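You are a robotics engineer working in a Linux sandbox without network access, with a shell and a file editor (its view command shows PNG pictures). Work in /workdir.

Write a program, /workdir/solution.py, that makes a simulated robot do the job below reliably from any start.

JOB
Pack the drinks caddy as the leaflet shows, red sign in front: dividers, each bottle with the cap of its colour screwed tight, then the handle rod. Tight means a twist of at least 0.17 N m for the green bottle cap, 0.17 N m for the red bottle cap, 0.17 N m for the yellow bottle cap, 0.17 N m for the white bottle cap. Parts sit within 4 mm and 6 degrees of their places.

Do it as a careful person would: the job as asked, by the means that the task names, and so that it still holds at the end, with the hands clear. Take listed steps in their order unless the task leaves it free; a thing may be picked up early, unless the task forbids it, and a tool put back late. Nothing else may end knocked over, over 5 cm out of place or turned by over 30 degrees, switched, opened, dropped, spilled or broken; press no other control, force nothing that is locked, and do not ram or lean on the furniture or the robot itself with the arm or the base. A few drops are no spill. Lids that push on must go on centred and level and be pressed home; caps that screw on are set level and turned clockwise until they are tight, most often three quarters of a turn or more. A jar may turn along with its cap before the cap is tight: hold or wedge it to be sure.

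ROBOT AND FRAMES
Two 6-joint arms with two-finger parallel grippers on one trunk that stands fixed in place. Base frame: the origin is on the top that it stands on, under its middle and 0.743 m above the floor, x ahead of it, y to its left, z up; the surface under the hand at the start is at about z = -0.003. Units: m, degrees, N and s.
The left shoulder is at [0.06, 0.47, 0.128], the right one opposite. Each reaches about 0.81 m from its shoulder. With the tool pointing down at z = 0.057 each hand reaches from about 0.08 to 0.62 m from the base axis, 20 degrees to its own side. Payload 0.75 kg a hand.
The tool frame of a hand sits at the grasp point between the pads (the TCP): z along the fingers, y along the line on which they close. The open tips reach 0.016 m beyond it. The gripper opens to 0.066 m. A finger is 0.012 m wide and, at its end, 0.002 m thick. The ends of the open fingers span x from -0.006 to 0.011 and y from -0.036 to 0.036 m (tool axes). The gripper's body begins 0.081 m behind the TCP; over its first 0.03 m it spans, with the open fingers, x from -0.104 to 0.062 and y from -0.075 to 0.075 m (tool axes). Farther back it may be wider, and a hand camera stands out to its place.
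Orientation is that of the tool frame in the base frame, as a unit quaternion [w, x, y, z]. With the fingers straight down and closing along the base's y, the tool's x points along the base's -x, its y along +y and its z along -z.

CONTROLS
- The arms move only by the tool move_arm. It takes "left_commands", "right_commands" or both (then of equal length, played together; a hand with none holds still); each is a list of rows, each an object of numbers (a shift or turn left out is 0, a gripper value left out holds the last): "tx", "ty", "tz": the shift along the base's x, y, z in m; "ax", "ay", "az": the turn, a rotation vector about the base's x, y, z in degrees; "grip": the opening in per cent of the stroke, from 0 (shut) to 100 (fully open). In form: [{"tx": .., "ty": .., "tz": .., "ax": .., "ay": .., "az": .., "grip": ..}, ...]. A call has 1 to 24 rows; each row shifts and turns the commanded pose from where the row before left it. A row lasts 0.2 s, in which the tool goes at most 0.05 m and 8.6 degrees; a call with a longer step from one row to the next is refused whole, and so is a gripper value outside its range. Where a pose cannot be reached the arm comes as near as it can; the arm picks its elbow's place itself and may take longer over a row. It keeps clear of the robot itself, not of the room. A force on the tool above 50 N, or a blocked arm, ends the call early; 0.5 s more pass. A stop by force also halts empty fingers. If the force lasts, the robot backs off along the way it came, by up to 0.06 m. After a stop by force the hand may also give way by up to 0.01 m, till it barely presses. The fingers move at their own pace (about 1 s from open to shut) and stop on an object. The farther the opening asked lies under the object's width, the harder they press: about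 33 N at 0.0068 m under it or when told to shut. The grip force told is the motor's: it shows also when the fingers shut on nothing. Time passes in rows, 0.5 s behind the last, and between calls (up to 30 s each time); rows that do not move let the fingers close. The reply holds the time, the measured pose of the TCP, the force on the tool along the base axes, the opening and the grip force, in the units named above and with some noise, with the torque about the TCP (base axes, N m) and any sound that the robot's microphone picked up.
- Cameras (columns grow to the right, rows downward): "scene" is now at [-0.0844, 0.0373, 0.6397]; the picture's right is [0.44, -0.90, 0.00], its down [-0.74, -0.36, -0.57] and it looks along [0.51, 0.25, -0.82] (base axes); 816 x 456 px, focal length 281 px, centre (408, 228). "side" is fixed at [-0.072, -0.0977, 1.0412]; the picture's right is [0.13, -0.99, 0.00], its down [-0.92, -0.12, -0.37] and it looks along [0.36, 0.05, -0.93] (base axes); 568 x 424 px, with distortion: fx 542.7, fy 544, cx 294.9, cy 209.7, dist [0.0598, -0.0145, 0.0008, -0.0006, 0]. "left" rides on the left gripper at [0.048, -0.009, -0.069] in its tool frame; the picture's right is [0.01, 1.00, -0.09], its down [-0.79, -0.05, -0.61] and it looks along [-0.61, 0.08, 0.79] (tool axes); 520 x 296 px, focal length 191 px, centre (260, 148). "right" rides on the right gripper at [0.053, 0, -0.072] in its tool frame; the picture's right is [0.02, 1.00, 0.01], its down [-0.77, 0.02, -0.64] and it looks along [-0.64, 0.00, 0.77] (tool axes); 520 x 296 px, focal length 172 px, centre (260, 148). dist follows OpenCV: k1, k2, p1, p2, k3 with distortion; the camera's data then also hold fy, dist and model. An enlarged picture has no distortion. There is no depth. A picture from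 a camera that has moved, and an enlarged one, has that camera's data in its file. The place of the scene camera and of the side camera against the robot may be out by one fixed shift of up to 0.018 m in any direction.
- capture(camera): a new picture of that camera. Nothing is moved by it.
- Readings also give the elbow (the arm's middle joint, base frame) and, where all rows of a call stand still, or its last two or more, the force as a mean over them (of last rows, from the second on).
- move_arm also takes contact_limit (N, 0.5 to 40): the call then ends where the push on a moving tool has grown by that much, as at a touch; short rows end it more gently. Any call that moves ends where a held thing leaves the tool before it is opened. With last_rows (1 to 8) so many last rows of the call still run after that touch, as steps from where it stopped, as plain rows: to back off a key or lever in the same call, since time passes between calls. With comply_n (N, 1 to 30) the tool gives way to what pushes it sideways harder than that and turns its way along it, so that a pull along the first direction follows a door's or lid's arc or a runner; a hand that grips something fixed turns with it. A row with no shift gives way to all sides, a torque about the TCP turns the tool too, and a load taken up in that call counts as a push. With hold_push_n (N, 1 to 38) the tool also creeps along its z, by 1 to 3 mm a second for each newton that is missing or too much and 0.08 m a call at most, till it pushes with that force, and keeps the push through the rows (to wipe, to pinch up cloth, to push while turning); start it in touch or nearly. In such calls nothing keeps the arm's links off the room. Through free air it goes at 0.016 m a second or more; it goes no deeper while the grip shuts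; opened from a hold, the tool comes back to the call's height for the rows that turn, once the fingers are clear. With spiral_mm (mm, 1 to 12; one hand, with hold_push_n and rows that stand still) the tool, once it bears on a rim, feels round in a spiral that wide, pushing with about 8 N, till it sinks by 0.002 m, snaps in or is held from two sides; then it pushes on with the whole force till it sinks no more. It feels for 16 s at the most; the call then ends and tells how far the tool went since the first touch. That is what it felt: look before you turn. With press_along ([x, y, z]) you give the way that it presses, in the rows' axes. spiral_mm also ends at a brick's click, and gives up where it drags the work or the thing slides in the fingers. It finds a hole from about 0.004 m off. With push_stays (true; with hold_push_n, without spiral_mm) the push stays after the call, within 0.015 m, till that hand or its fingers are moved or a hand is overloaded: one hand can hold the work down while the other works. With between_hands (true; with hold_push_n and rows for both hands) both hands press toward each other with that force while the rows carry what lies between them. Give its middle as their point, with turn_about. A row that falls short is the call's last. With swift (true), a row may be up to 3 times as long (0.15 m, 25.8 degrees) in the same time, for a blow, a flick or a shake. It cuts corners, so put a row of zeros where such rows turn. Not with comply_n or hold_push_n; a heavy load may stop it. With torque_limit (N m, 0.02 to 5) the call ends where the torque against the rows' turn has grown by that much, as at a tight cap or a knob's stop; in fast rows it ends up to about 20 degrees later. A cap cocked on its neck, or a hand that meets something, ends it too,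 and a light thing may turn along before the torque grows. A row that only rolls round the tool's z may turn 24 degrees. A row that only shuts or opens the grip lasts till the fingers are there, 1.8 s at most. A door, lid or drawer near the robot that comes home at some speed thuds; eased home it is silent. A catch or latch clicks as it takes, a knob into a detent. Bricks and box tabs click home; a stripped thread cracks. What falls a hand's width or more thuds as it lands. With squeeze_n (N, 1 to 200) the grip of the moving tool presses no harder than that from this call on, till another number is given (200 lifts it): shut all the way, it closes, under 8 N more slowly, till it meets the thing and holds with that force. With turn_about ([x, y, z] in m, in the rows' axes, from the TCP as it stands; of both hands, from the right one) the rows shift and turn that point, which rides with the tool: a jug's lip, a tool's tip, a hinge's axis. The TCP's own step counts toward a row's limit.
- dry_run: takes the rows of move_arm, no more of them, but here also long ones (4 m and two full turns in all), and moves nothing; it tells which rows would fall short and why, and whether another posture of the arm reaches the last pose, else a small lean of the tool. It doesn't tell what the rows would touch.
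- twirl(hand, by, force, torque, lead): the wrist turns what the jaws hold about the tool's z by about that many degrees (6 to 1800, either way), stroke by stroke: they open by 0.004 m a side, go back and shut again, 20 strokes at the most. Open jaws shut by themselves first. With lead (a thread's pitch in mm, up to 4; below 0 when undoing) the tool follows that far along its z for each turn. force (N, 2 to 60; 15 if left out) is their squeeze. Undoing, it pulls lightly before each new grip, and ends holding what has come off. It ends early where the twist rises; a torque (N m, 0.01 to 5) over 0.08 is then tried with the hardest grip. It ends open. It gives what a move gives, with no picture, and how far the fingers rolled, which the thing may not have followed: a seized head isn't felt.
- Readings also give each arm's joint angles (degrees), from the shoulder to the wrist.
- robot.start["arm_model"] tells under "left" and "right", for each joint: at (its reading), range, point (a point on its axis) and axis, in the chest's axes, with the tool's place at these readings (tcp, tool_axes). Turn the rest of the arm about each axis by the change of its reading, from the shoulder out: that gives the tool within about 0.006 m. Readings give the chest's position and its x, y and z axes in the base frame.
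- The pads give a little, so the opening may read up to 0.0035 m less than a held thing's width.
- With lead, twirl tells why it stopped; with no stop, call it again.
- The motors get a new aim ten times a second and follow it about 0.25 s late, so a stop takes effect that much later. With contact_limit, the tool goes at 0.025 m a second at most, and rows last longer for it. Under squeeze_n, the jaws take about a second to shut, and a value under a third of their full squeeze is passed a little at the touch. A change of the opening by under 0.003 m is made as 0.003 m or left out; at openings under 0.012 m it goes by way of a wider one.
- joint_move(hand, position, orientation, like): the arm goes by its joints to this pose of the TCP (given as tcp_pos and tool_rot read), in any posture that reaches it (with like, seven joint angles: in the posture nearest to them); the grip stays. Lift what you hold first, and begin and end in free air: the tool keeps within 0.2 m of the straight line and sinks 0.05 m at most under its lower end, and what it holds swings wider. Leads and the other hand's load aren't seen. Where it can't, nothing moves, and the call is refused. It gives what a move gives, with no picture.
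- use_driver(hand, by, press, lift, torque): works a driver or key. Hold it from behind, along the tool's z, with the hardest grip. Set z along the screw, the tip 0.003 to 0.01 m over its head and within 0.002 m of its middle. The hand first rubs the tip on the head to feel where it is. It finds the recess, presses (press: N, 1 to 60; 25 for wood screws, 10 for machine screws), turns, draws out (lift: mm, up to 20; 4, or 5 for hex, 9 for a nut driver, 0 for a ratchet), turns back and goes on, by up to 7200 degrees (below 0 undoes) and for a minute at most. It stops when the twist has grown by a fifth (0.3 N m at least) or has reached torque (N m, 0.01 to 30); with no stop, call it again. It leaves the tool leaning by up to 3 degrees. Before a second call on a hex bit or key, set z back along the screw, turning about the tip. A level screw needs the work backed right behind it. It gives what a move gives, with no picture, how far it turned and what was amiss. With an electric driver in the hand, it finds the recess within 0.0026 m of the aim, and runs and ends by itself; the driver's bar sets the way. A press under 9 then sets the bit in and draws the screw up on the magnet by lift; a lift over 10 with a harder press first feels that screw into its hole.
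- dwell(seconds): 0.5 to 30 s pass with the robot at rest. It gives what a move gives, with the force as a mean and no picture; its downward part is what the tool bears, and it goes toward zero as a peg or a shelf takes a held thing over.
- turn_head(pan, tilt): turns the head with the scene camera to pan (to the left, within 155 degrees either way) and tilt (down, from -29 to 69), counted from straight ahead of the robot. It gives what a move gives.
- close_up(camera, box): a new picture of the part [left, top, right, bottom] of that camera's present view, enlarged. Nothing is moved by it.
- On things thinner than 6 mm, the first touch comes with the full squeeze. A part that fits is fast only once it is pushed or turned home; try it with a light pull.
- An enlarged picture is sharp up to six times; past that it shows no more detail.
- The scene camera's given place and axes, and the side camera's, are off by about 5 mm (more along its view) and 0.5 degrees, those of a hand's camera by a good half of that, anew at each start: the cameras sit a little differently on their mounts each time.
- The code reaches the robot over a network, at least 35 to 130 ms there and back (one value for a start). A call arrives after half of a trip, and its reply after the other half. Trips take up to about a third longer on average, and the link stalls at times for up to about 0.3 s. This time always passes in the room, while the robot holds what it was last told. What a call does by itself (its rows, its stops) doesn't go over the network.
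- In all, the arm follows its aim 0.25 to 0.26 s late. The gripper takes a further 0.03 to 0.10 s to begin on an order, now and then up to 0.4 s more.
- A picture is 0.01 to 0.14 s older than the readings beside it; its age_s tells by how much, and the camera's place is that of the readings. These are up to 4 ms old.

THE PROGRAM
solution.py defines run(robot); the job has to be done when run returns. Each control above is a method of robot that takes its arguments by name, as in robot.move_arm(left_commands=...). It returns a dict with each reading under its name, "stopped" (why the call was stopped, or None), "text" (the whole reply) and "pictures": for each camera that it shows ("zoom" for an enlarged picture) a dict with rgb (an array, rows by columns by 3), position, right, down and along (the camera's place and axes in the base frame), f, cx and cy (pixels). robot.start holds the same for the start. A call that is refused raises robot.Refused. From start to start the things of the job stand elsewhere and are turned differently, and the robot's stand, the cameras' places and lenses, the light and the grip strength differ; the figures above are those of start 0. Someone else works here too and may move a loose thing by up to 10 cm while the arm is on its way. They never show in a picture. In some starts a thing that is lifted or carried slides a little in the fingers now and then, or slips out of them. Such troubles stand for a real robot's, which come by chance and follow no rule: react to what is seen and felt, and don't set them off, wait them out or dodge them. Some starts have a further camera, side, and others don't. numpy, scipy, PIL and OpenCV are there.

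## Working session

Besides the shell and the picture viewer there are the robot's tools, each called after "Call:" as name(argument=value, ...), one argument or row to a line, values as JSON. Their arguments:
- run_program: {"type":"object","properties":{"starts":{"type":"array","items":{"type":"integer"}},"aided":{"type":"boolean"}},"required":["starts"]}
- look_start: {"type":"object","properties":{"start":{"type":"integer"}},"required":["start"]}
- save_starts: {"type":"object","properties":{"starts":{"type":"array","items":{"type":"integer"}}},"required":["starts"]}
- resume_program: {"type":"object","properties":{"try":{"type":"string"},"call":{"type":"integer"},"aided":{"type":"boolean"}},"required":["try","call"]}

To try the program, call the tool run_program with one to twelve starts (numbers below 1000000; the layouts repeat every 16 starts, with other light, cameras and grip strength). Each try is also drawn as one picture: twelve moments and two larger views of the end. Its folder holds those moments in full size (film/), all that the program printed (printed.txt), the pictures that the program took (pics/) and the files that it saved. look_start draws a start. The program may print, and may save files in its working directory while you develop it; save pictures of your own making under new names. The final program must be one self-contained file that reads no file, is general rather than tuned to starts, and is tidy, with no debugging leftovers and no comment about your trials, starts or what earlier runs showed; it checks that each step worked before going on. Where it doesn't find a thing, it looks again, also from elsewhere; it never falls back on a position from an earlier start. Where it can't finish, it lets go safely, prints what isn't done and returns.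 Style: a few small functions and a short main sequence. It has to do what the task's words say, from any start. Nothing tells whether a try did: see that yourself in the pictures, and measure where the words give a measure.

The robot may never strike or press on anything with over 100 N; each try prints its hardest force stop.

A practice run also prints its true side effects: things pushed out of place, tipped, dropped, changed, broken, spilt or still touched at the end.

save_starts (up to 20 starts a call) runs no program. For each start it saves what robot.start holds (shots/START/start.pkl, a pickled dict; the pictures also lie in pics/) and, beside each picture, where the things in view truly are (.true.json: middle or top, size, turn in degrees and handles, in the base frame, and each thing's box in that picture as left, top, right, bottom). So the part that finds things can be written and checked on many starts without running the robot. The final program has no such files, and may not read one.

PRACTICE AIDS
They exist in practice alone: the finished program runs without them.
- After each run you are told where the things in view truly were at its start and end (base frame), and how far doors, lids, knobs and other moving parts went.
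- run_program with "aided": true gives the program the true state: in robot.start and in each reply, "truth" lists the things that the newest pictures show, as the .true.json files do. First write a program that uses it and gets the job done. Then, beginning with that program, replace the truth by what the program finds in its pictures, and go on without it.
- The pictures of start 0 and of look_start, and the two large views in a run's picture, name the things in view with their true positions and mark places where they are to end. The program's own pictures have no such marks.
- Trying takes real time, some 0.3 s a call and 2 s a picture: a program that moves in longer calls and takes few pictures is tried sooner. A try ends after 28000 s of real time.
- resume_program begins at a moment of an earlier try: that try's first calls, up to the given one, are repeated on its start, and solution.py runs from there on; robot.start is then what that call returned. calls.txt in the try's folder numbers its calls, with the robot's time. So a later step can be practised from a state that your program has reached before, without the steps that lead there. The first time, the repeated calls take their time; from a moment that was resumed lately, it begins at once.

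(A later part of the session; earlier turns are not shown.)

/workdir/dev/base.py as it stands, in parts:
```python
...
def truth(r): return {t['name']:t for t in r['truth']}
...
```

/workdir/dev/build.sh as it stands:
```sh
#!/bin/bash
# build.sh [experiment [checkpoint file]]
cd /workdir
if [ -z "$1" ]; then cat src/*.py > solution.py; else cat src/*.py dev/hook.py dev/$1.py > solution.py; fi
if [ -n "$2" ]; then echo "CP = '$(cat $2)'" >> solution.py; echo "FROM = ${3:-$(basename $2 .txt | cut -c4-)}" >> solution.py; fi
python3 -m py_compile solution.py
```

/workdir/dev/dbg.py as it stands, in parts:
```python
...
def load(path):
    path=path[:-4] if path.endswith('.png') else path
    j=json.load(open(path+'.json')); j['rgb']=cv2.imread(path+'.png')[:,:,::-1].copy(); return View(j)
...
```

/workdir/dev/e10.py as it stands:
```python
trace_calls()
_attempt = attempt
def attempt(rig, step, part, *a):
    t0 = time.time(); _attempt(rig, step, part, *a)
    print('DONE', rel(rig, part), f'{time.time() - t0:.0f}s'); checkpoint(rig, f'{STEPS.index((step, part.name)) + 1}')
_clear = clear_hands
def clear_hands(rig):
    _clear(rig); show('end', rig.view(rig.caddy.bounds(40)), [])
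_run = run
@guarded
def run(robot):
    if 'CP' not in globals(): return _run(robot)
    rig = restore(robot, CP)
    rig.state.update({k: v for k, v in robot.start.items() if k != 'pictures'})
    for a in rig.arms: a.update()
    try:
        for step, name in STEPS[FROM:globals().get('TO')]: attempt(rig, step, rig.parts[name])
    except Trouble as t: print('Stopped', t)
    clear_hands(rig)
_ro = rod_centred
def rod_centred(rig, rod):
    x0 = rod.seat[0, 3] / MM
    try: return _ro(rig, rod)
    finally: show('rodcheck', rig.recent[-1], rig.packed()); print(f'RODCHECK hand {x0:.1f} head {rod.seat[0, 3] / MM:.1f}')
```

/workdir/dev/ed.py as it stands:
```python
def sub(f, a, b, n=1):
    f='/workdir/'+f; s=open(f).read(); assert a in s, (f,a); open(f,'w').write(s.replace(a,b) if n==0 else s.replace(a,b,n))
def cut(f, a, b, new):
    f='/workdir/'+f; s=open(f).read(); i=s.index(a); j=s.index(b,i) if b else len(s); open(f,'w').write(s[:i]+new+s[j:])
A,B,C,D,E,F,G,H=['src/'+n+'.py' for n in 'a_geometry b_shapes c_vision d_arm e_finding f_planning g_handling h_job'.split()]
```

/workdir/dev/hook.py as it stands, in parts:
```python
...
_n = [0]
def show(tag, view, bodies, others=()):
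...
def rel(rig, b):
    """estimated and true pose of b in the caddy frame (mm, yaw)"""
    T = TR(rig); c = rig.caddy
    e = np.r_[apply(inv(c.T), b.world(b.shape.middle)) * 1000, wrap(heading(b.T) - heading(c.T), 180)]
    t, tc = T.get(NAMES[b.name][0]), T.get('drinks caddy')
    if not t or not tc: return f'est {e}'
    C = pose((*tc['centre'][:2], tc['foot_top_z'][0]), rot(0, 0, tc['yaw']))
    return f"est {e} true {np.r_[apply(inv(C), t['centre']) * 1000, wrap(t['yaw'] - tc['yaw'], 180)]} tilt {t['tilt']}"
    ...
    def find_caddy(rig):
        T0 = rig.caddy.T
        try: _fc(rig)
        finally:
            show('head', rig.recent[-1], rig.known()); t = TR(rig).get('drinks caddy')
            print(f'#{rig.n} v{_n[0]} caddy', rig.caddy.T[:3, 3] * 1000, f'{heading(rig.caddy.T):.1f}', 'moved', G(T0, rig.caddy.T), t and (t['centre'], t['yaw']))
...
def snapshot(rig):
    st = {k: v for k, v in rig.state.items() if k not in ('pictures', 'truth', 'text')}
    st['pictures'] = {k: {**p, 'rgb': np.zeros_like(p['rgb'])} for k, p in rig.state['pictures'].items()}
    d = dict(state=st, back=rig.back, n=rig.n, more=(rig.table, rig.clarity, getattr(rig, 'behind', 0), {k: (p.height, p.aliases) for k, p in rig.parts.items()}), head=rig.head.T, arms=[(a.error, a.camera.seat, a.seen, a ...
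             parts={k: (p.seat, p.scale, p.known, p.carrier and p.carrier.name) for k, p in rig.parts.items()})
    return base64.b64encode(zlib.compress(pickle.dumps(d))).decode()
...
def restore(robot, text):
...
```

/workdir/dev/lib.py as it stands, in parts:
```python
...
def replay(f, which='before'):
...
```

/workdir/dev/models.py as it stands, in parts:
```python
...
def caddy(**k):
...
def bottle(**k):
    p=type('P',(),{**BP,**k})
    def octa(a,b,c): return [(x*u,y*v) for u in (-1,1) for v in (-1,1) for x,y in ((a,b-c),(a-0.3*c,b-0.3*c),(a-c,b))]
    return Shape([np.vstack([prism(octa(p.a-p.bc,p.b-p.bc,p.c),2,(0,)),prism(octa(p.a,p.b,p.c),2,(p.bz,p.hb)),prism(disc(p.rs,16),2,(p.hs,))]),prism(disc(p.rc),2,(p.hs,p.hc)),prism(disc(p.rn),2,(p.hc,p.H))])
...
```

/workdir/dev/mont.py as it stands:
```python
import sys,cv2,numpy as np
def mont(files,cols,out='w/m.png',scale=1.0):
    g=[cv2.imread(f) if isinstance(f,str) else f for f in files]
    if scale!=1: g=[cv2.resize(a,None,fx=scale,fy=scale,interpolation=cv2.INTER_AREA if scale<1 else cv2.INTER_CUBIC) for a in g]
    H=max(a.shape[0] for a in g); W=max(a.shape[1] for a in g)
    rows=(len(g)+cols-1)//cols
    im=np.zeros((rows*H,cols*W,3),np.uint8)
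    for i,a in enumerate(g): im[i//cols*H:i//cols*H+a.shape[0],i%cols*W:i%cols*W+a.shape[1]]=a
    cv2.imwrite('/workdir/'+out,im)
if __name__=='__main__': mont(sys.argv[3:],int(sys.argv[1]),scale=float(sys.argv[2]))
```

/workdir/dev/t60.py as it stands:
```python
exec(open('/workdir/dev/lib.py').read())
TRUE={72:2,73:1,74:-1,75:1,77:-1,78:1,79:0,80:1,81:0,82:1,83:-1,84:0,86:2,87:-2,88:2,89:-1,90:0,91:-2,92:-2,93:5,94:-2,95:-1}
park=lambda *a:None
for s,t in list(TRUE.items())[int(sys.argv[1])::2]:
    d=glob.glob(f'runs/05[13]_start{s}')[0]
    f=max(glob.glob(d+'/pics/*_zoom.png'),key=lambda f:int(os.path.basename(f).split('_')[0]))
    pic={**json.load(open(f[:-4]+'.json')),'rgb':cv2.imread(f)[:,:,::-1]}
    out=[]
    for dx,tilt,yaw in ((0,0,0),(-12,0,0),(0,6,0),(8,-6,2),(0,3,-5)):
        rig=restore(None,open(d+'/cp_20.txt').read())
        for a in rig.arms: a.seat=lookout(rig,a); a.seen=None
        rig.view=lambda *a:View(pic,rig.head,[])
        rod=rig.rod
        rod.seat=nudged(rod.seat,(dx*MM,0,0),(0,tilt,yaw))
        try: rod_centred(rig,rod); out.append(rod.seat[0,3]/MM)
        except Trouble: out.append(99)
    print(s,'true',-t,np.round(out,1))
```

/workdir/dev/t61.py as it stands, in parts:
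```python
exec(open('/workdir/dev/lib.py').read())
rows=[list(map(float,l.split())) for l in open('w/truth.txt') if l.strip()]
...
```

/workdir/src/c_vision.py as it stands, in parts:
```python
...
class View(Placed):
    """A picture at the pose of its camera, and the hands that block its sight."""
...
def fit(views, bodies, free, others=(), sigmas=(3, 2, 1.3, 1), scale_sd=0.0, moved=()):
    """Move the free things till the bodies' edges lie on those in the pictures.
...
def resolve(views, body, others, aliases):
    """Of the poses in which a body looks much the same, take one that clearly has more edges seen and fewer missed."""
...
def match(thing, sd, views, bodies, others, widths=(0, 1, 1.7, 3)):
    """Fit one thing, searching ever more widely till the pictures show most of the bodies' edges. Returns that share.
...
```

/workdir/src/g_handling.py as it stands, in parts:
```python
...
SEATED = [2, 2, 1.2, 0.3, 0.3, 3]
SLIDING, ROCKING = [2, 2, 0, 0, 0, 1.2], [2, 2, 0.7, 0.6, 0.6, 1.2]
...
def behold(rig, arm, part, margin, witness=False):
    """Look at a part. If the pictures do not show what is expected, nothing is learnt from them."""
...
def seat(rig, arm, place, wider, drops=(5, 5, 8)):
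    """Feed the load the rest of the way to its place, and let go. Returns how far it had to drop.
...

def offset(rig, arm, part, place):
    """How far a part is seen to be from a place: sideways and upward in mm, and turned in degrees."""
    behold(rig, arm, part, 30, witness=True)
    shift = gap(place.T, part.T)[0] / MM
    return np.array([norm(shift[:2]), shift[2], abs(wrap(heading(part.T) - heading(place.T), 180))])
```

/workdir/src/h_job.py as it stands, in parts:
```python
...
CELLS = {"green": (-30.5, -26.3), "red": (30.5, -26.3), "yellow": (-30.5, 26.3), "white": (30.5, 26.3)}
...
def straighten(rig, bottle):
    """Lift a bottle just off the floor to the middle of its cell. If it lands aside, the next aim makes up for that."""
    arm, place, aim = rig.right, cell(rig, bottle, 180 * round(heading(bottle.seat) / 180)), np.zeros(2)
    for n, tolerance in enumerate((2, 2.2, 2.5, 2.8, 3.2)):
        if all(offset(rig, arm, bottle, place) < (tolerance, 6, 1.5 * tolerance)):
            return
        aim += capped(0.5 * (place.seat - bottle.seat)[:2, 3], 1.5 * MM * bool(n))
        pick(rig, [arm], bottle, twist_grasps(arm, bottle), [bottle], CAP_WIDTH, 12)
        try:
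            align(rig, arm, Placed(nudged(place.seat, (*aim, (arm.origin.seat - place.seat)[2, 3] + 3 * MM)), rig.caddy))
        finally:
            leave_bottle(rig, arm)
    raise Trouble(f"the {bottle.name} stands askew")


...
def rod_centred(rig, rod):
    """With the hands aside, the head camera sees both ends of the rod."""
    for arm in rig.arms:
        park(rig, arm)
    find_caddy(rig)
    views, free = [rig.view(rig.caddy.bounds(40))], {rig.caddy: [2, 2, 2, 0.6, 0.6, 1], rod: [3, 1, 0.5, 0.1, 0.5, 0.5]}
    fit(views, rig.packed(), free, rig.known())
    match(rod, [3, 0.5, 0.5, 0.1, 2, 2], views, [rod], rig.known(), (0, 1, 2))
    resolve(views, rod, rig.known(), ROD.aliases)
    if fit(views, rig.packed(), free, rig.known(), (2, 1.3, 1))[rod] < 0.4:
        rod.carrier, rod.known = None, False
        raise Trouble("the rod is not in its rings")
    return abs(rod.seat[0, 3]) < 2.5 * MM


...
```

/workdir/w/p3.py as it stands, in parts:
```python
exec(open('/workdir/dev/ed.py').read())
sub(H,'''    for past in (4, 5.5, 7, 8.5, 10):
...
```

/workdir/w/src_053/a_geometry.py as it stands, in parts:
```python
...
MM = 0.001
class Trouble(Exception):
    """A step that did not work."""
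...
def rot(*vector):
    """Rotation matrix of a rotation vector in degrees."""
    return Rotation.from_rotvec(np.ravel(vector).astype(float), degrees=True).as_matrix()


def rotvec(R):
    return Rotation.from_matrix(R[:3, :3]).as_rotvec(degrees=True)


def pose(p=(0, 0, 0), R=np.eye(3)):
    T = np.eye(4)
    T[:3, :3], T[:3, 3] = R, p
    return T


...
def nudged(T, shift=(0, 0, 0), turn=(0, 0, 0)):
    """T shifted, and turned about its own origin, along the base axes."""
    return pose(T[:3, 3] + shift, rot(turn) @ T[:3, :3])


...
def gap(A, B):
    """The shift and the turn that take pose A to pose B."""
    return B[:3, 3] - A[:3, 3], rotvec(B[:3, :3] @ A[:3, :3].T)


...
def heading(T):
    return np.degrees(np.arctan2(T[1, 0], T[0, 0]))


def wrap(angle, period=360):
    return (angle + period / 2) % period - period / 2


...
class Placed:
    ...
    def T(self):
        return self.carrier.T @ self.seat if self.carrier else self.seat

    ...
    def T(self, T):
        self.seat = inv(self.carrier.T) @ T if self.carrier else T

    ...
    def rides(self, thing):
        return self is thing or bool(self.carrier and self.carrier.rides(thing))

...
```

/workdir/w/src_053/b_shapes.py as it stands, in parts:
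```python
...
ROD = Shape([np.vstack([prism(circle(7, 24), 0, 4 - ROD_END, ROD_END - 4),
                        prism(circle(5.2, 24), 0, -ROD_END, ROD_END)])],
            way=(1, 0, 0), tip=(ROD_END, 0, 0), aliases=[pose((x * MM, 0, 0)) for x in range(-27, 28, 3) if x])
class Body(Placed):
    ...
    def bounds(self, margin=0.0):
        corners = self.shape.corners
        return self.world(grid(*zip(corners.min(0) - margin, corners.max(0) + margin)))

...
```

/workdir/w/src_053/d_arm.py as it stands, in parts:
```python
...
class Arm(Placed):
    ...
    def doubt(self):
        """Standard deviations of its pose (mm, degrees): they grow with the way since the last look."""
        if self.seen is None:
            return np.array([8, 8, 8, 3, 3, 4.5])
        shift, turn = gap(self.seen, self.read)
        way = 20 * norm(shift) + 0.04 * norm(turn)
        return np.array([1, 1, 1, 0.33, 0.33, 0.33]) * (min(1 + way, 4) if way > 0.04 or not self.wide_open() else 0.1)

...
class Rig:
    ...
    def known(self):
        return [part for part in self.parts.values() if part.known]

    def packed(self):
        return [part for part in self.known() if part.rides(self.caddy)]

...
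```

View /workdir/runs/054_start97/film.png

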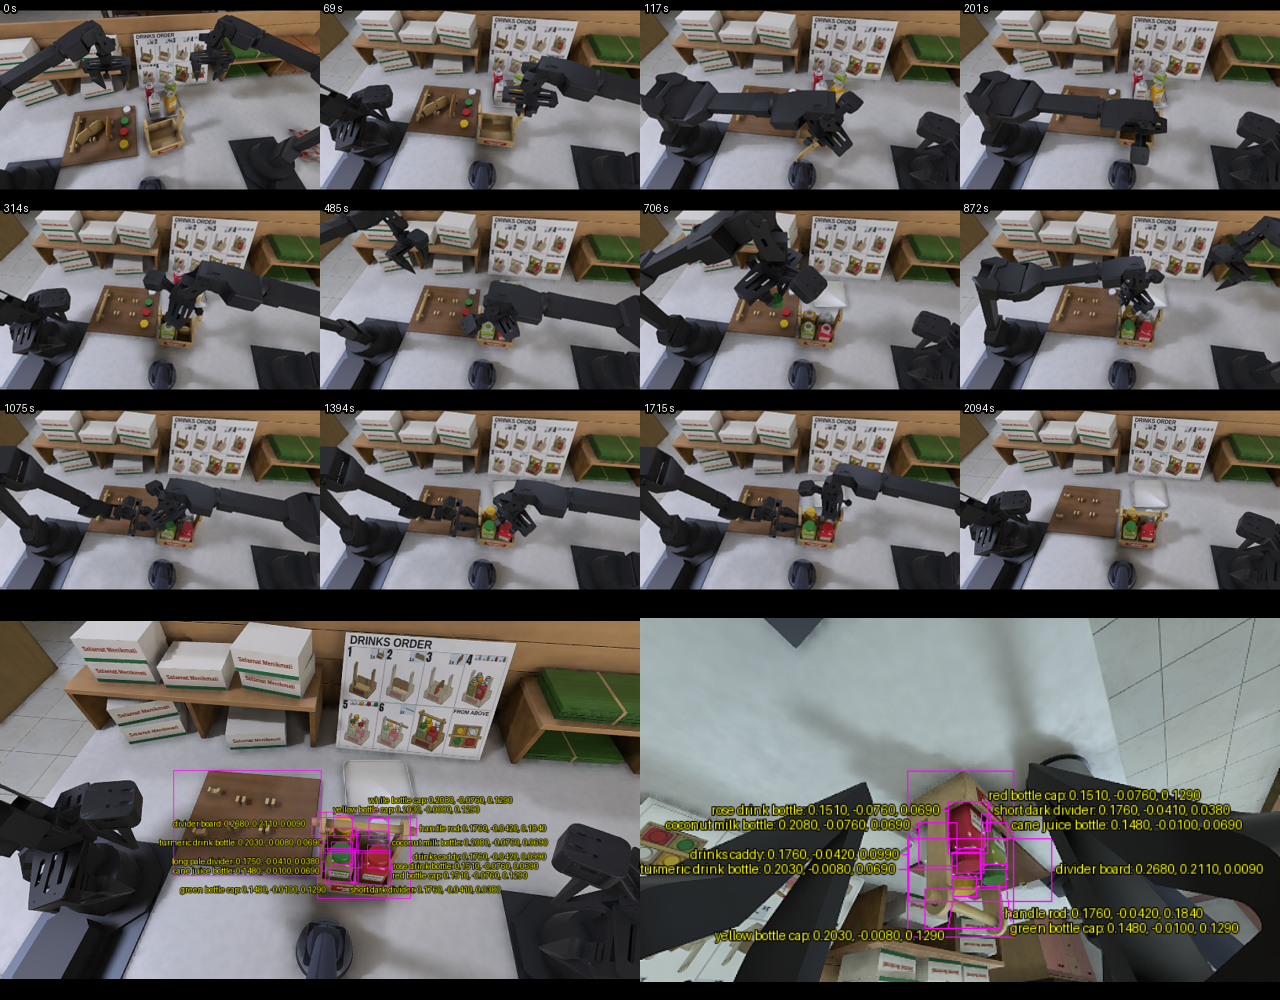

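```bash
cd /workdir; sed -n '/CHECKPOINT 14/,$p' runs/054_start97/log.txt | grep -E "look|CHECK" | cut -c1-150 | head -34; cat > dev/t62.py <<'E'
exec(open('/workdir/dev/lib.py').read())
for f in sorted(glob.glob(sys.argv[1]+'/k*.pkl')):
    n=int(f[-7:-4])
    if not int(sys.argv[2])<=n<=int(sys.argv[3]): continue
    rig,arm,target,views,d=replay(f,'after')
    if not target.rides(rig.caddy): continue
    bs=[rig.parts[c+' bottle'] for c in CELLS]
    get=lambda:np.array([[*b.seat[:2,3]/MM,wrap(heading(b.seat),180)] for b in bs])
    for _ in range(2): fit(views,rig.packed(),{**{a:[1,1,1,.3,.3,.3] for a in rig.arms},**{b:[2,2,0.1,0.05,0.05,3] for b in bs}},rig.known())
    print(n,len(views),' '.join(str(np.round(x,1)) for x in get()),np.round(rig.caddy.T[:3,3]/MM,1),np.round(rotvec(rig.caddy.T@pose(R=rot(0,0,90))),1))
E
OMP_NUM_THREADS=1 python3 dev/t62.py runs/054_start97 222 282
```

```text
CHECKPOINT 14 1499 time 1654.9
#1509 v223 look left caddy 0.75  corr [ 2.31  0.58 -0.87] [-0.19 -0.21 -0.27] 1s
#1511 v224 look left caddy 0.69  corr [-1.33  0.42  1.07] [0.14 0.11 0.05] 1s
#1522 v225 look right white bottle 0.61  corr [ 0.86  0.66 -1.5 ] [-0.47  0.24  0.1 ] 1s
#1524 v226 look right white bottle 0.59  corr [-0.31  0.89  0.79] [ 0.23 -0.04 -0.17] 1s
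#1729 v227 look right white bottle 0.55 ALL0.56  corr [-0.87  2.68  0.1 ] [-1.32 -0.33 -0.14] 6s
CHECKPOINT 15 1734 time 1891.4
#1736 v229 look right green bottle 0.71  corr [ 0.2   0.   -0.04] [ 0.01  0.11 -0.03] 10s
CHECKPOINT 16 1736 time 1891.4
#1738 v231 look right red bottle 0.59  corr [-0.07  0.04  0.05] [ 0.01  0.   -0.02] 6s
CHECKPOINT 17 1738 time 1891.4
#1740 v233 look right yellow bottle 0.76  corr [-0.07  0.08  0.06] [0.01 0.01 0.03] 5s
CHECKPOINT 18 1740 time 1891.4
#1742 v235 look right white bottle 0.54  corr [-0.05  0.09 -0.01] [ 0.01 -0.    0.01] 6s
CHECKPOINT 19 1742 time 1891.4
#1749 v236 look left rod 0.87  corr [  1.09   1.47 -13.  ] [-0.11 -0.99 -0.27] 3s
#1751 v237 look left rod 0.90  corr [ 0.02 -0.2  -0.37] [-0.02 -0.1  -0.  ] 1s
#1762 v239 look left caddy 0.66 load 0.74 est [-202.36    5.04  204.21    0.  ] corr [ 2.74 -4.01 11.57] [-1.04  0.44  0.06] 5s
#1770 v241 look left caddy 0.68 load 0.79 est [-174.57   -1.03  191.65    0.4 ] corr [-1.47 -0.41  2.15] [0.64 0.1  0.2 ] 4s
#1774 v243 look left caddy 0.67 load 0.82 est [-165.59   -0.3   193.72   -0.02] corr [-0.38 -0.78  0.95] [ 0.15 -0.05  0.03] 8s
#1781 v245 look left caddy 0.69 load 0.80 est [-153.6    -0.39  190.2     0.57] corr [-0.24 -0.82 -0.04] [ 0.17 -0.01  0.05] 7s
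#1783 v247 look left caddy 0.68 load 0.80 est [-153.74   -0.5   190.12    0.58] corr [-0.31 -0.05  0.25] [0.03 0.01 0.02] 6s
#1791 v249 look left caddy 0.70 load 0.76 est [-131.21   -0.17  190.91    0.11] corr [ 0.19  0.8  -0.79] [-0.05  0.2   0.05] 6s
#1793 v251 look left caddy 0.70 load 0.76 est [-131.44   -0.18  190.93    0.12] corr [ 0.02  0.02 -0.03] [-0.03  0.02 -0.  ] 4s
#1800 v253 look left caddy 0.69 load 0.70 est [-111.33   -0.29  190.65   -0.11] corr [-0.3   0.31 -0.18] [-0.06 -0.1  -0.04] 5s
#1802 v255 look left caddy 0.70 load 0.72 est [-111.65   -0.25  190.72   -0.11] corr [ 0.07 -0.05 -0.27] [-0.04  0.04  0.01] 6s
#1810 v257 look left caddy 0.70 load 0.69 est [-89.97  -0.21 190.19  -0.02] corr [-0.16  0.42  0.33] [-0.04  0.13 -0.12] 5s
#1812 v259 look left caddy 0.70 load 0.66 est [-89.75  -0.26 190.3   -0.06] corr [ 0.02 -0.17 -0.14] [-0.01  0.01  0.  ] 3s
#1819 v261 look left caddy 0.69 load 0.68 est [-68.65  -0.08 190.69   0.07] corr [-0.01  0.58 -0.1 ] [-0.04  0.06  0.12] 3s
#1829 v263 look left rod 0.72  corr [0.25 1.12 0.34] [-0.07  0.45 -0.11] 4s
#1833 v265 look left rod 0.76  corr [-0.44 -0.28 -0.49] [-0.09 -0.01  0.15] 3s
#1843 v267 look left caddy 0.66 load 0.69 est [-68.09  -0.07 189.46  -0.91] corr [-0.64  0.37  0.76] [-0.43 -0.19  0.02] 3s
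#1849 v269 look left caddy 0.64 load 0.69 est [-52.55  -0.51 190.68   0.57] corr [-0.1  -0.91  0.  ] [0.34 0.17 0.14] 2s
#1855 v271 look left caddy 0.66 load 0.74 est [-38.1    1.38 192.87  -0.59] corr [0.54 0.08 1.09] [ 1.7   0.53 -0.43] 6s
222 1 [-33.1 -27.3  -2.8] [ 33.4 -26.6   0.7] [-32.8  27.7  -2.6] [35.6 28.8 -0.1] [183.4 -40.7 -10.3] [ 0.3 -0.1  1.1]
223 1 [-32.4 -27.2  -0.1] [ 33.6 -27.3  -3.5] [-31.7  28.1  -3.8] [36.3 28.2 -1.3] [183.4 -40.7 -10.3] [ 0.3 -0.1  1.1]
224 1 [-31.2 -27.4  -1.1] [ 33.6 -27.3  -3.5] [-31.2  28.3  -4.2] [36.3 28.2 -1.3] [183.4 -40.7 -10.3] [ 0.3 -0.1  1.1]
225 1 [-33.5 -26.5  -0.9] [ 33.6 -26.5  -1.5] [-31.5  27.8  -5.4] [36.  27.6 -0. ] [183.4 -40.7 -10.3] [ 0.3 -0.1  1.1]
226 1 [-34.3 -27.5   0.9] [ 33.4 -27.3  -3.7] [-31.7  27.8  -5.5] [35.7 28.2  2.5] [183.4 -40.7 -10.3] [ 0.3 -0.1  1.1]
227 1 [-32.4 -26.3  -0.2] [ 31.9 -27.7  -3.7] [-32.7  27.3  -3. ] [31.3 29.4 -0.3] [183.4 -40.7 -10.3] [ 0.3 -0.1  1.1]
229 2 [-31.5 -27.5  -3.1] [ 30.8 -28.   -3. ] [-32.6  27.1  -2.1] [31.4 29.2 -0.2] [183.4 -40.7 -10.3] [ 0.3 -0.1  1.1]
231 2 [-31.7 -27.5  -3.1] [ 31.1 -27.2  -2.3] [-32.6  27.1  -2.1] [31.4 29.2 -0.3] [183.4 -40.6 -10.3] [ 0.3 -0.1  1.1]
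233 2 [-31.7 -27.6  -3. ] [ 31.2 -27.2  -2.4] [-32.4  26.8  -2.1] [31.4 29.2 -0.3] [183.3 -40.6 -10.3] [ 0.3 -0.1  1.1]
235 2 [-31.7 -27.6  -3. ] [ 31.2 -27.2  -2.3] [-32.4  26.7  -1.9] [31.3 29.4 -0.4] [183.3 -40.5 -10.3] [ 0.3 -0.1  1.1]
239 2 [-32.9 -27.5   0.3] [ 33.2 -26.7  -0.4] [-29.8  27.   -2.4] [33.8 31.   0.4] [183.3 -40.5 -10.3] [ 0.3 -0.1  1.1]
241 2 [-32.2 -27.7   0.2] [ 33.4 -26.8  -0.4] [-29.3  26.5  -2.2] [33.7 30.8  0.9] [183.1 -40.5 -10.5] [0.2 0.  1.1]
243 2 [-32.4 -27.6   0.2] [ 33.5 -26.9  -0.3] [-30.3  27.6  -2.2] [33.8 30.9  0.5] [183.2 -40.5 -10.4] [ 0.2 -0.   1.1]
245 2 [-32.3 -27.6   0.3] [ 33.2 -26.7  -0.3] [-29.9  27.5  -2.2] [33.7 30.8  0.7] [183.6 -43.  -10.5] [ 0.2 -0.1  1. ]
247 2 [-32.  -27.7   0.3] [ 33.4 -26.7  -0.3] [-29.5  27.   -2.2] [33.9 30.8  0.6] [183.4 -43.  -10.4] [ 0.3 -0.1  1. ]
249 2 [-32.3 -27.5  -0.4] [ 33.3 -26.8  -0.3] [-30.6  28.   -3.2] [32.8 31.7  0.2] [183.5 -42.9 -10.7] [ 0.2 -0.   1. ]
251 2 [-32.3 -27.5  -0.3] [ 33.3 -26.8  -0.4] [-30.7  27.9  -3.3] [32.8 31.6  0.5] [183.5 -43.  -10.7] [0.2 0.  1. ]
253 2 [-32.2 -27.6   0. ] [ 33.3 -26.7  -0.3] [-30.1  27.5  -2.2] [32.7 31.9  0.2] [183.5 -42.8 -10.7] [ 0.2 -0.   1. ]
255 2 [-32.2 -27.6   0. ] [ 33.4 -26.8  -0.4] [-30.3  27.7  -3. ] [32.6 31.8  0.4] [183.4 -43.  -10.8] [0.1 0.  1. ]
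257 2 [-32.4 -27.4  -0.4] [ 33.6 -26.8  -0.3] [-30.2  27.6  -1.5] [32.7 31.8  0.3] [183.4 -42.8 -10.5] [ 0.3 -0.   1. ]
259 2 [-32.3 -27.5  -0.4] [ 33.7 -26.9  -0.4] [-30.   27.5  -2.1] [32.7 31.8  0.3] [183.4 -43.  -10.6] [ 0.2 -0.   1.1]
261 2 [-31.1 -27.7  -0.4] [ 33.5 -26.8  -0.4] [-30.8  27.8   0. ] [32.7 31.8  0.1] [183.3 -43.  -10.5] [ 0.2 -0.   1.1]
263 2 [-32.  -27.5   0.7] [ 32.4 -26.2  -0.3] [-33.5  26.4  -2.2] [33.7 30.   0.1] [183.3 -42.6 -10.7] [0.2 0.  1.1]
265 2 [-32.3 -27.7   0.4] [ 33.3 -26.7   0. ] [-33.2  26.5  -2.5] [34.4 30.3  0.4] [183.4 -42.7 -10.6] [0.2 0.  1.1]
267 2 [-32.8 -27.4   0.1] [ 33.3 -26.7  -0.4] [-31.6  27.6  -0.2] [32.7 31.8  0.3] [183.3 -43.  -10.7] [0.1 0.1 1.1]
269 2 [-31.8 -27.8   0.2] [ 33.7 -26.7  -0.3] [-30.7  28.   -2.3] [34.8 29.5  0.8] [183.3 -42.9 -10.5] [0.2 0.  1. ]
271 2 [-32.1 -27.7  -0.4] [ 32.8 -26.6  -0.5] [-33.3  27.9  -2.1] [34.  30.5 -0.5] [183.3 -42.9 -10.8] [0.1 0.  1.1]
273 2 [-32.  -27.7   0.1] [ 32.9 -26.6  -0.7] [-33.3  28.9  -2.2] [33.9 31.  -0.3] [183.3 -42.7 -10.7] [0.2 0.  1.1]
275 2 [-33.2 -27.4   0.1] [ 32.6 -26.6  -0.4] [-31.7  28.6  -2.3] [33.2 31.  -0.1] [182.9 -43.7 -10.6] [ 0.3 -0.   1.3]
277 2 [-33.2 -27.4   0.1] [ 32.5 -26.5  -0.4] [-29.7  26.9  -2.2] [33.1 31.1 -0.2] [183.  -43.7 -10.7] [ 0.3 -0.   1.4]
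279 2 [-32.6 -27.6   0.1] [ 32.6 -26.5  -0.3] [-30.3  27.6  -2.3] [32.7 30.8  1. ] [182.8 -43.9 -10.6] [0.3 0.  1.4]
```

```bash
cd /workdir; cp -r src w/src_054; cat > w/edit.py <<'E'
exec(open('/workdir/dev/ed.py').read())
cut(G,'def offset(rig, arm, part, place):','','''def inspect(rig, part, sd, witnesses=(), aliases=()):
    """With both hands aside, see by the head camera how a part sits in the caddy. Returns the share of its edges seen."""
    for arm in rig.arms:
        park(rig, arm)
    find_caddy(rig)
    views, packed, known = [rig.view(rig.caddy.bounds(30), arm) for arm in (*witnesses, None)], rig.packed(), rig.known()
    free = {rig.caddy: ROCKING, **{arm: arm.doubt() for arm in witnesses}}
    for arm, view in zip(witnesses, views):
        match(arm, free[arm], [view], packed, known, (1, 2, 4))
    fit(views, packed, free, known)
    match(part, sd, views, [other for other in packed if other.rides(part)], known, (1, 2))
    resolve(views, part, known, aliases)
    return fit(views, packed, {**free, part: sd}, known, (2, 1.3, 1))[part]


def deviation(part, place):
    """How far a part is from a place: sideways and upward in mm, and turned in degrees."""
    shift = gap(place.T, part.T)[0] / MM
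    return np.array([norm(shift[:2]), shift[2], abs(wrap(heading(part.T) - heading(place.T), 180))])


def offset(rig, arm, part, place):
    behold(rig, arm, part, 30, witness=True)
    return deviation(part, place)


''')
sub(H,'''        if all(offset(rig, arm, bottle, place) < (tolerance, 6, 1.5 * tolerance)):
''','''        if inspect(rig, bottle, SEATED, rig.arms) < 0.3:
            raise Trouble(f"the {bottle.name} is not seen in its cell")
        if all(deviation(bottle, place) < (tolerance, 6, 1.5 * tolerance)):
''')
cut(H,'def rod_centred(rig, rod):','        rod.carrier, rod.known','''def rod_centred(rig, rod):
    """Only the head camera sees both ends of the rod."""
    if inspect(rig, rod, [3, 0.5, 0.5, 0.1, 1.5, 1.5], aliases=ROD.aliases) < 0.4:
''')
E
python3 w/edit.py
cat >> dev/e10.py <<'E'
_inspect = inspect
def inspect(rig, part, *a, **k):
    s0 = rel(rig, part); t0 = time.time(); r = _inspect(rig, part, *a, **k)
    pickle.dump(dict(after=snapshot(rig), shots=rig.shots, part=part.name), open(f'i{_n[0] + 1:03d}.pkl', 'wb'))
    for v in rig.recent: show('inspect', v, rig.packed())
    print(f'#{rig.n} v{_n[0]} INSPECT {part.name} {r:.2f} {s0} -> {rel(rig, part)} z {rig.caddy.T[2, 3] / MM:.1f} {time.time() - t0:.0f}s'); return r
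E
export OMP_NUM_THREADS=1; python3 dev/t60.py 0 & python3 dev/t60.py 1; wait
cat > dev/t61.py <<'E'
exec(open('/workdir/dev/lib.py').read())
rows=[list(map(float,l.split())) for l in open('w/truth.txt') if l.strip()]
park=lambda *a:None
rnd=np.random.default_rng(1)
for v in rows[int(sys.argv[1])::2]:
    s=int(v[0]); d=glob.glob(f'runs/0[5-9]?_start{s}')[0]
    f=max(glob.glob(d+'/pics/*_zoom.png'),key=lambda f:int(os.path.basename(f).split('_')[0]))
    pic={**json.load(open(f[:-4]+'.json')),'rgb':cv2.imread(f)[:,:,::-1]}
    rig=restore(None,open(d+'/cp_20.txt').read())
    for a in rig.arms: a.seen=None
    rig.view=lambda *a:View(pic,rig.head,[])
    bs=[rig.parts[c+' bottle'] for c in CELLS]
    a=np.radians(v[4]); R=np.array([[np.cos(a),np.sin(a)],[-np.sin(a),np.cos(a)]])
    true=np.array([[*R@(np.array(v[5+3*k:7+3*k])-v[1:3])-(0,0.6),wrap(v[7+3*k]-v[4],180)] for k in range(4)])
    get=lambda:np.array([[*b.seat[:2,3]/MM,wrap(heading(b.seat),180)] for b in bs])
    for b in bs: b.seat=nudged(b.seat,(*rnd.uniform(-4,4,2)*MM,0),(0,0,rnd.uniform(-6,6)))
    sh=[inspect(rig,b,SEATED) for b in bs]
    print(s,'head-true',' '.join(str(np.round(x,1)) for x in get()-true),np.round(sh,2))
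E
python3 dev/t61.py 0 > w/o0 & python3 dev/t61.py 1 > w/o1; wait; cat w/o0 w/o1
```

```text
72 true -2 [-1.9 -1.9 -1.4 -2.4 -1.8]
74 true 1 [1.  1.  1.2 0.6 1.1]
77 true 1 [0.6 0.5 0.6 0.1 0.6]
79 true 0 [0.6 0.5 1.  0.  0.6]
81 true 0 [ 0.   0.  -0.2 -0.5  0. ]
83 true 1 [1.2 1.1 1.4 0.6 1.2]
86 true -2 [-1.4 -1.4 -0.8 -1.9 -1.3]
88 true -2 [-1.  -1.  -0.8 -1.5 -1. ]
90 true 0 [ 0.2  0.2  0.1 -0.2  0.2]
92 true 2 [1.9 1.9 2.4 1.4 1.9]
94 true 2 [1.7 1.7 2.8 1.1 1.7]
73 true -1 [-1.5 -1.6 -0.9 -2.1 -1.4]
75 true -1 [-0.9 -1.  -0.4 -1.5 -0.9]
78 true -1 [-1.2 -1.3 -0.6 -1.8 -1.2]
80 true -1 [-1.2 -1.3 -0.9 -1.9 -1.2]
82 true -1 [-0.5 -0.4 -0.4 -1.  -0.5]
84 true 0 [-0.2 -0.3  0.1 -0.7 -0.2]
87 true 2 [2.  2.  2.1 1.7 2. ]
89 true 1 [ 0.6  0.5  1.1 -0.   0.6]
91 true 2 [1.5 1.5 1.8 1.  1.6]
93 true -5 [-4.7 -4.8 -4.4 -5.3 -4.7]
95 true 1 [ 0.1 -0.   0.5 -0.5  0.1]
96 head-true [-0.2 -0.3 -0. ] [ 0.1 -0.4  0.2] [-0.2 -0.2  0.3] [0.2 1.4 0.9] [0.85 0.81 0.8  0.57]
98 head-true [-0.4 -0.5 -0.7] [-0.3 -1.  -0.2] [0.3 0.4 0.1] [ 0.4  0.  -0.5] [0.8  0.75 0.75 0.62]
100 head-true [-0.6 -1.  -0.1] [-1.1 -0.9 -0.2] [-0.7  0.2  2.5] [-0.4 -0.1 -1.6] [0.77 0.71 0.76 0.56]
102 head-true [-0.1 -0.   0.2] [ 0.7 -0.4  0. ] [-0.2  0.3  4.5] [0.6 1.7 0.2] [0.83 0.77 0.79 0.54]
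104 head-true [-0.7 -0.5  0.4] [-0.  -0.7 -0.7] [-0.3  0.3  1.6] [-0.   1.  -0.4] [0.79 0.74 0.8  0.57]
106 head-true [ 0.3 -0.5  0.6] [ 0.5  0.8 -0.2] [0.1 1.9 2.4] [-0.2  0.8 -1. ] [0.81 0.81 0.82 0.59]
97 head-true [ 0.5 -0.3 -0.3] [ 0.8 -0.4 -0.1] [ 0.5 -0.8 -0.6] [-0.5  0.5 -0. ] [0.84 0.81 0.76 0.65]
99 head-true [ 0.1 -0.3 -0.2] [-0.3 -0.6  0.3] [-1.7 -0.6  3.5] [0.2 0.7 0.4] [0.81 0.8  0.72 0.59]
101 head-true [-0.4  0.2 -0.2] [-0.  -0.4 -0.3] [0.5 1.1 2.5] [0.4 0.7 5.9] [0.81 0.75 0.73 0.49]
103 head-true [-0.  -1.3  0.4] [ 0.1 -0.3 -0.1] [-0.5  0.8  3.1] [0.5 0.3 1.4] [0.85 0.81 0.73 0.55]
105 head-true [-1.2  0.1  0.3] [-1.1 -0.2 -0.9] [-0.6 -0.3  2.8] [-0.3  1.2 -0.2] [0.8  0.76 0.75 0.62]
107 head-true [-1.1 -1.1  0.9] [ 0.2 -0.4 -0.1] [-0.4  1.5  1.6] [-0.8  0.6  0.3] [0.81 0.75 0.74 0.5 ]
```

```bash
cd /workdir; dev/build.sh e10; export OMP_NUM_THREADS=1; (python3 dev/mock.py 1 & python3 dev/mock.py 13; wait) 2>&1 | cut -c1-420; grep -c INSPECT w/mock/1/log.txt
```

```text
13 calls 1078 3 13 13 9 9 9 9 30 31 16 17 16 {('right', None, 'yellow cap'): (1.9, 680), ('right', None, 'white cap'): (3.2, 759), ('right', None, 'red cap'): (2.9, 919)} []
1 calls 1121 3 13 14 10 15 14 10 31 32 26 18 18 {} []
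5
```

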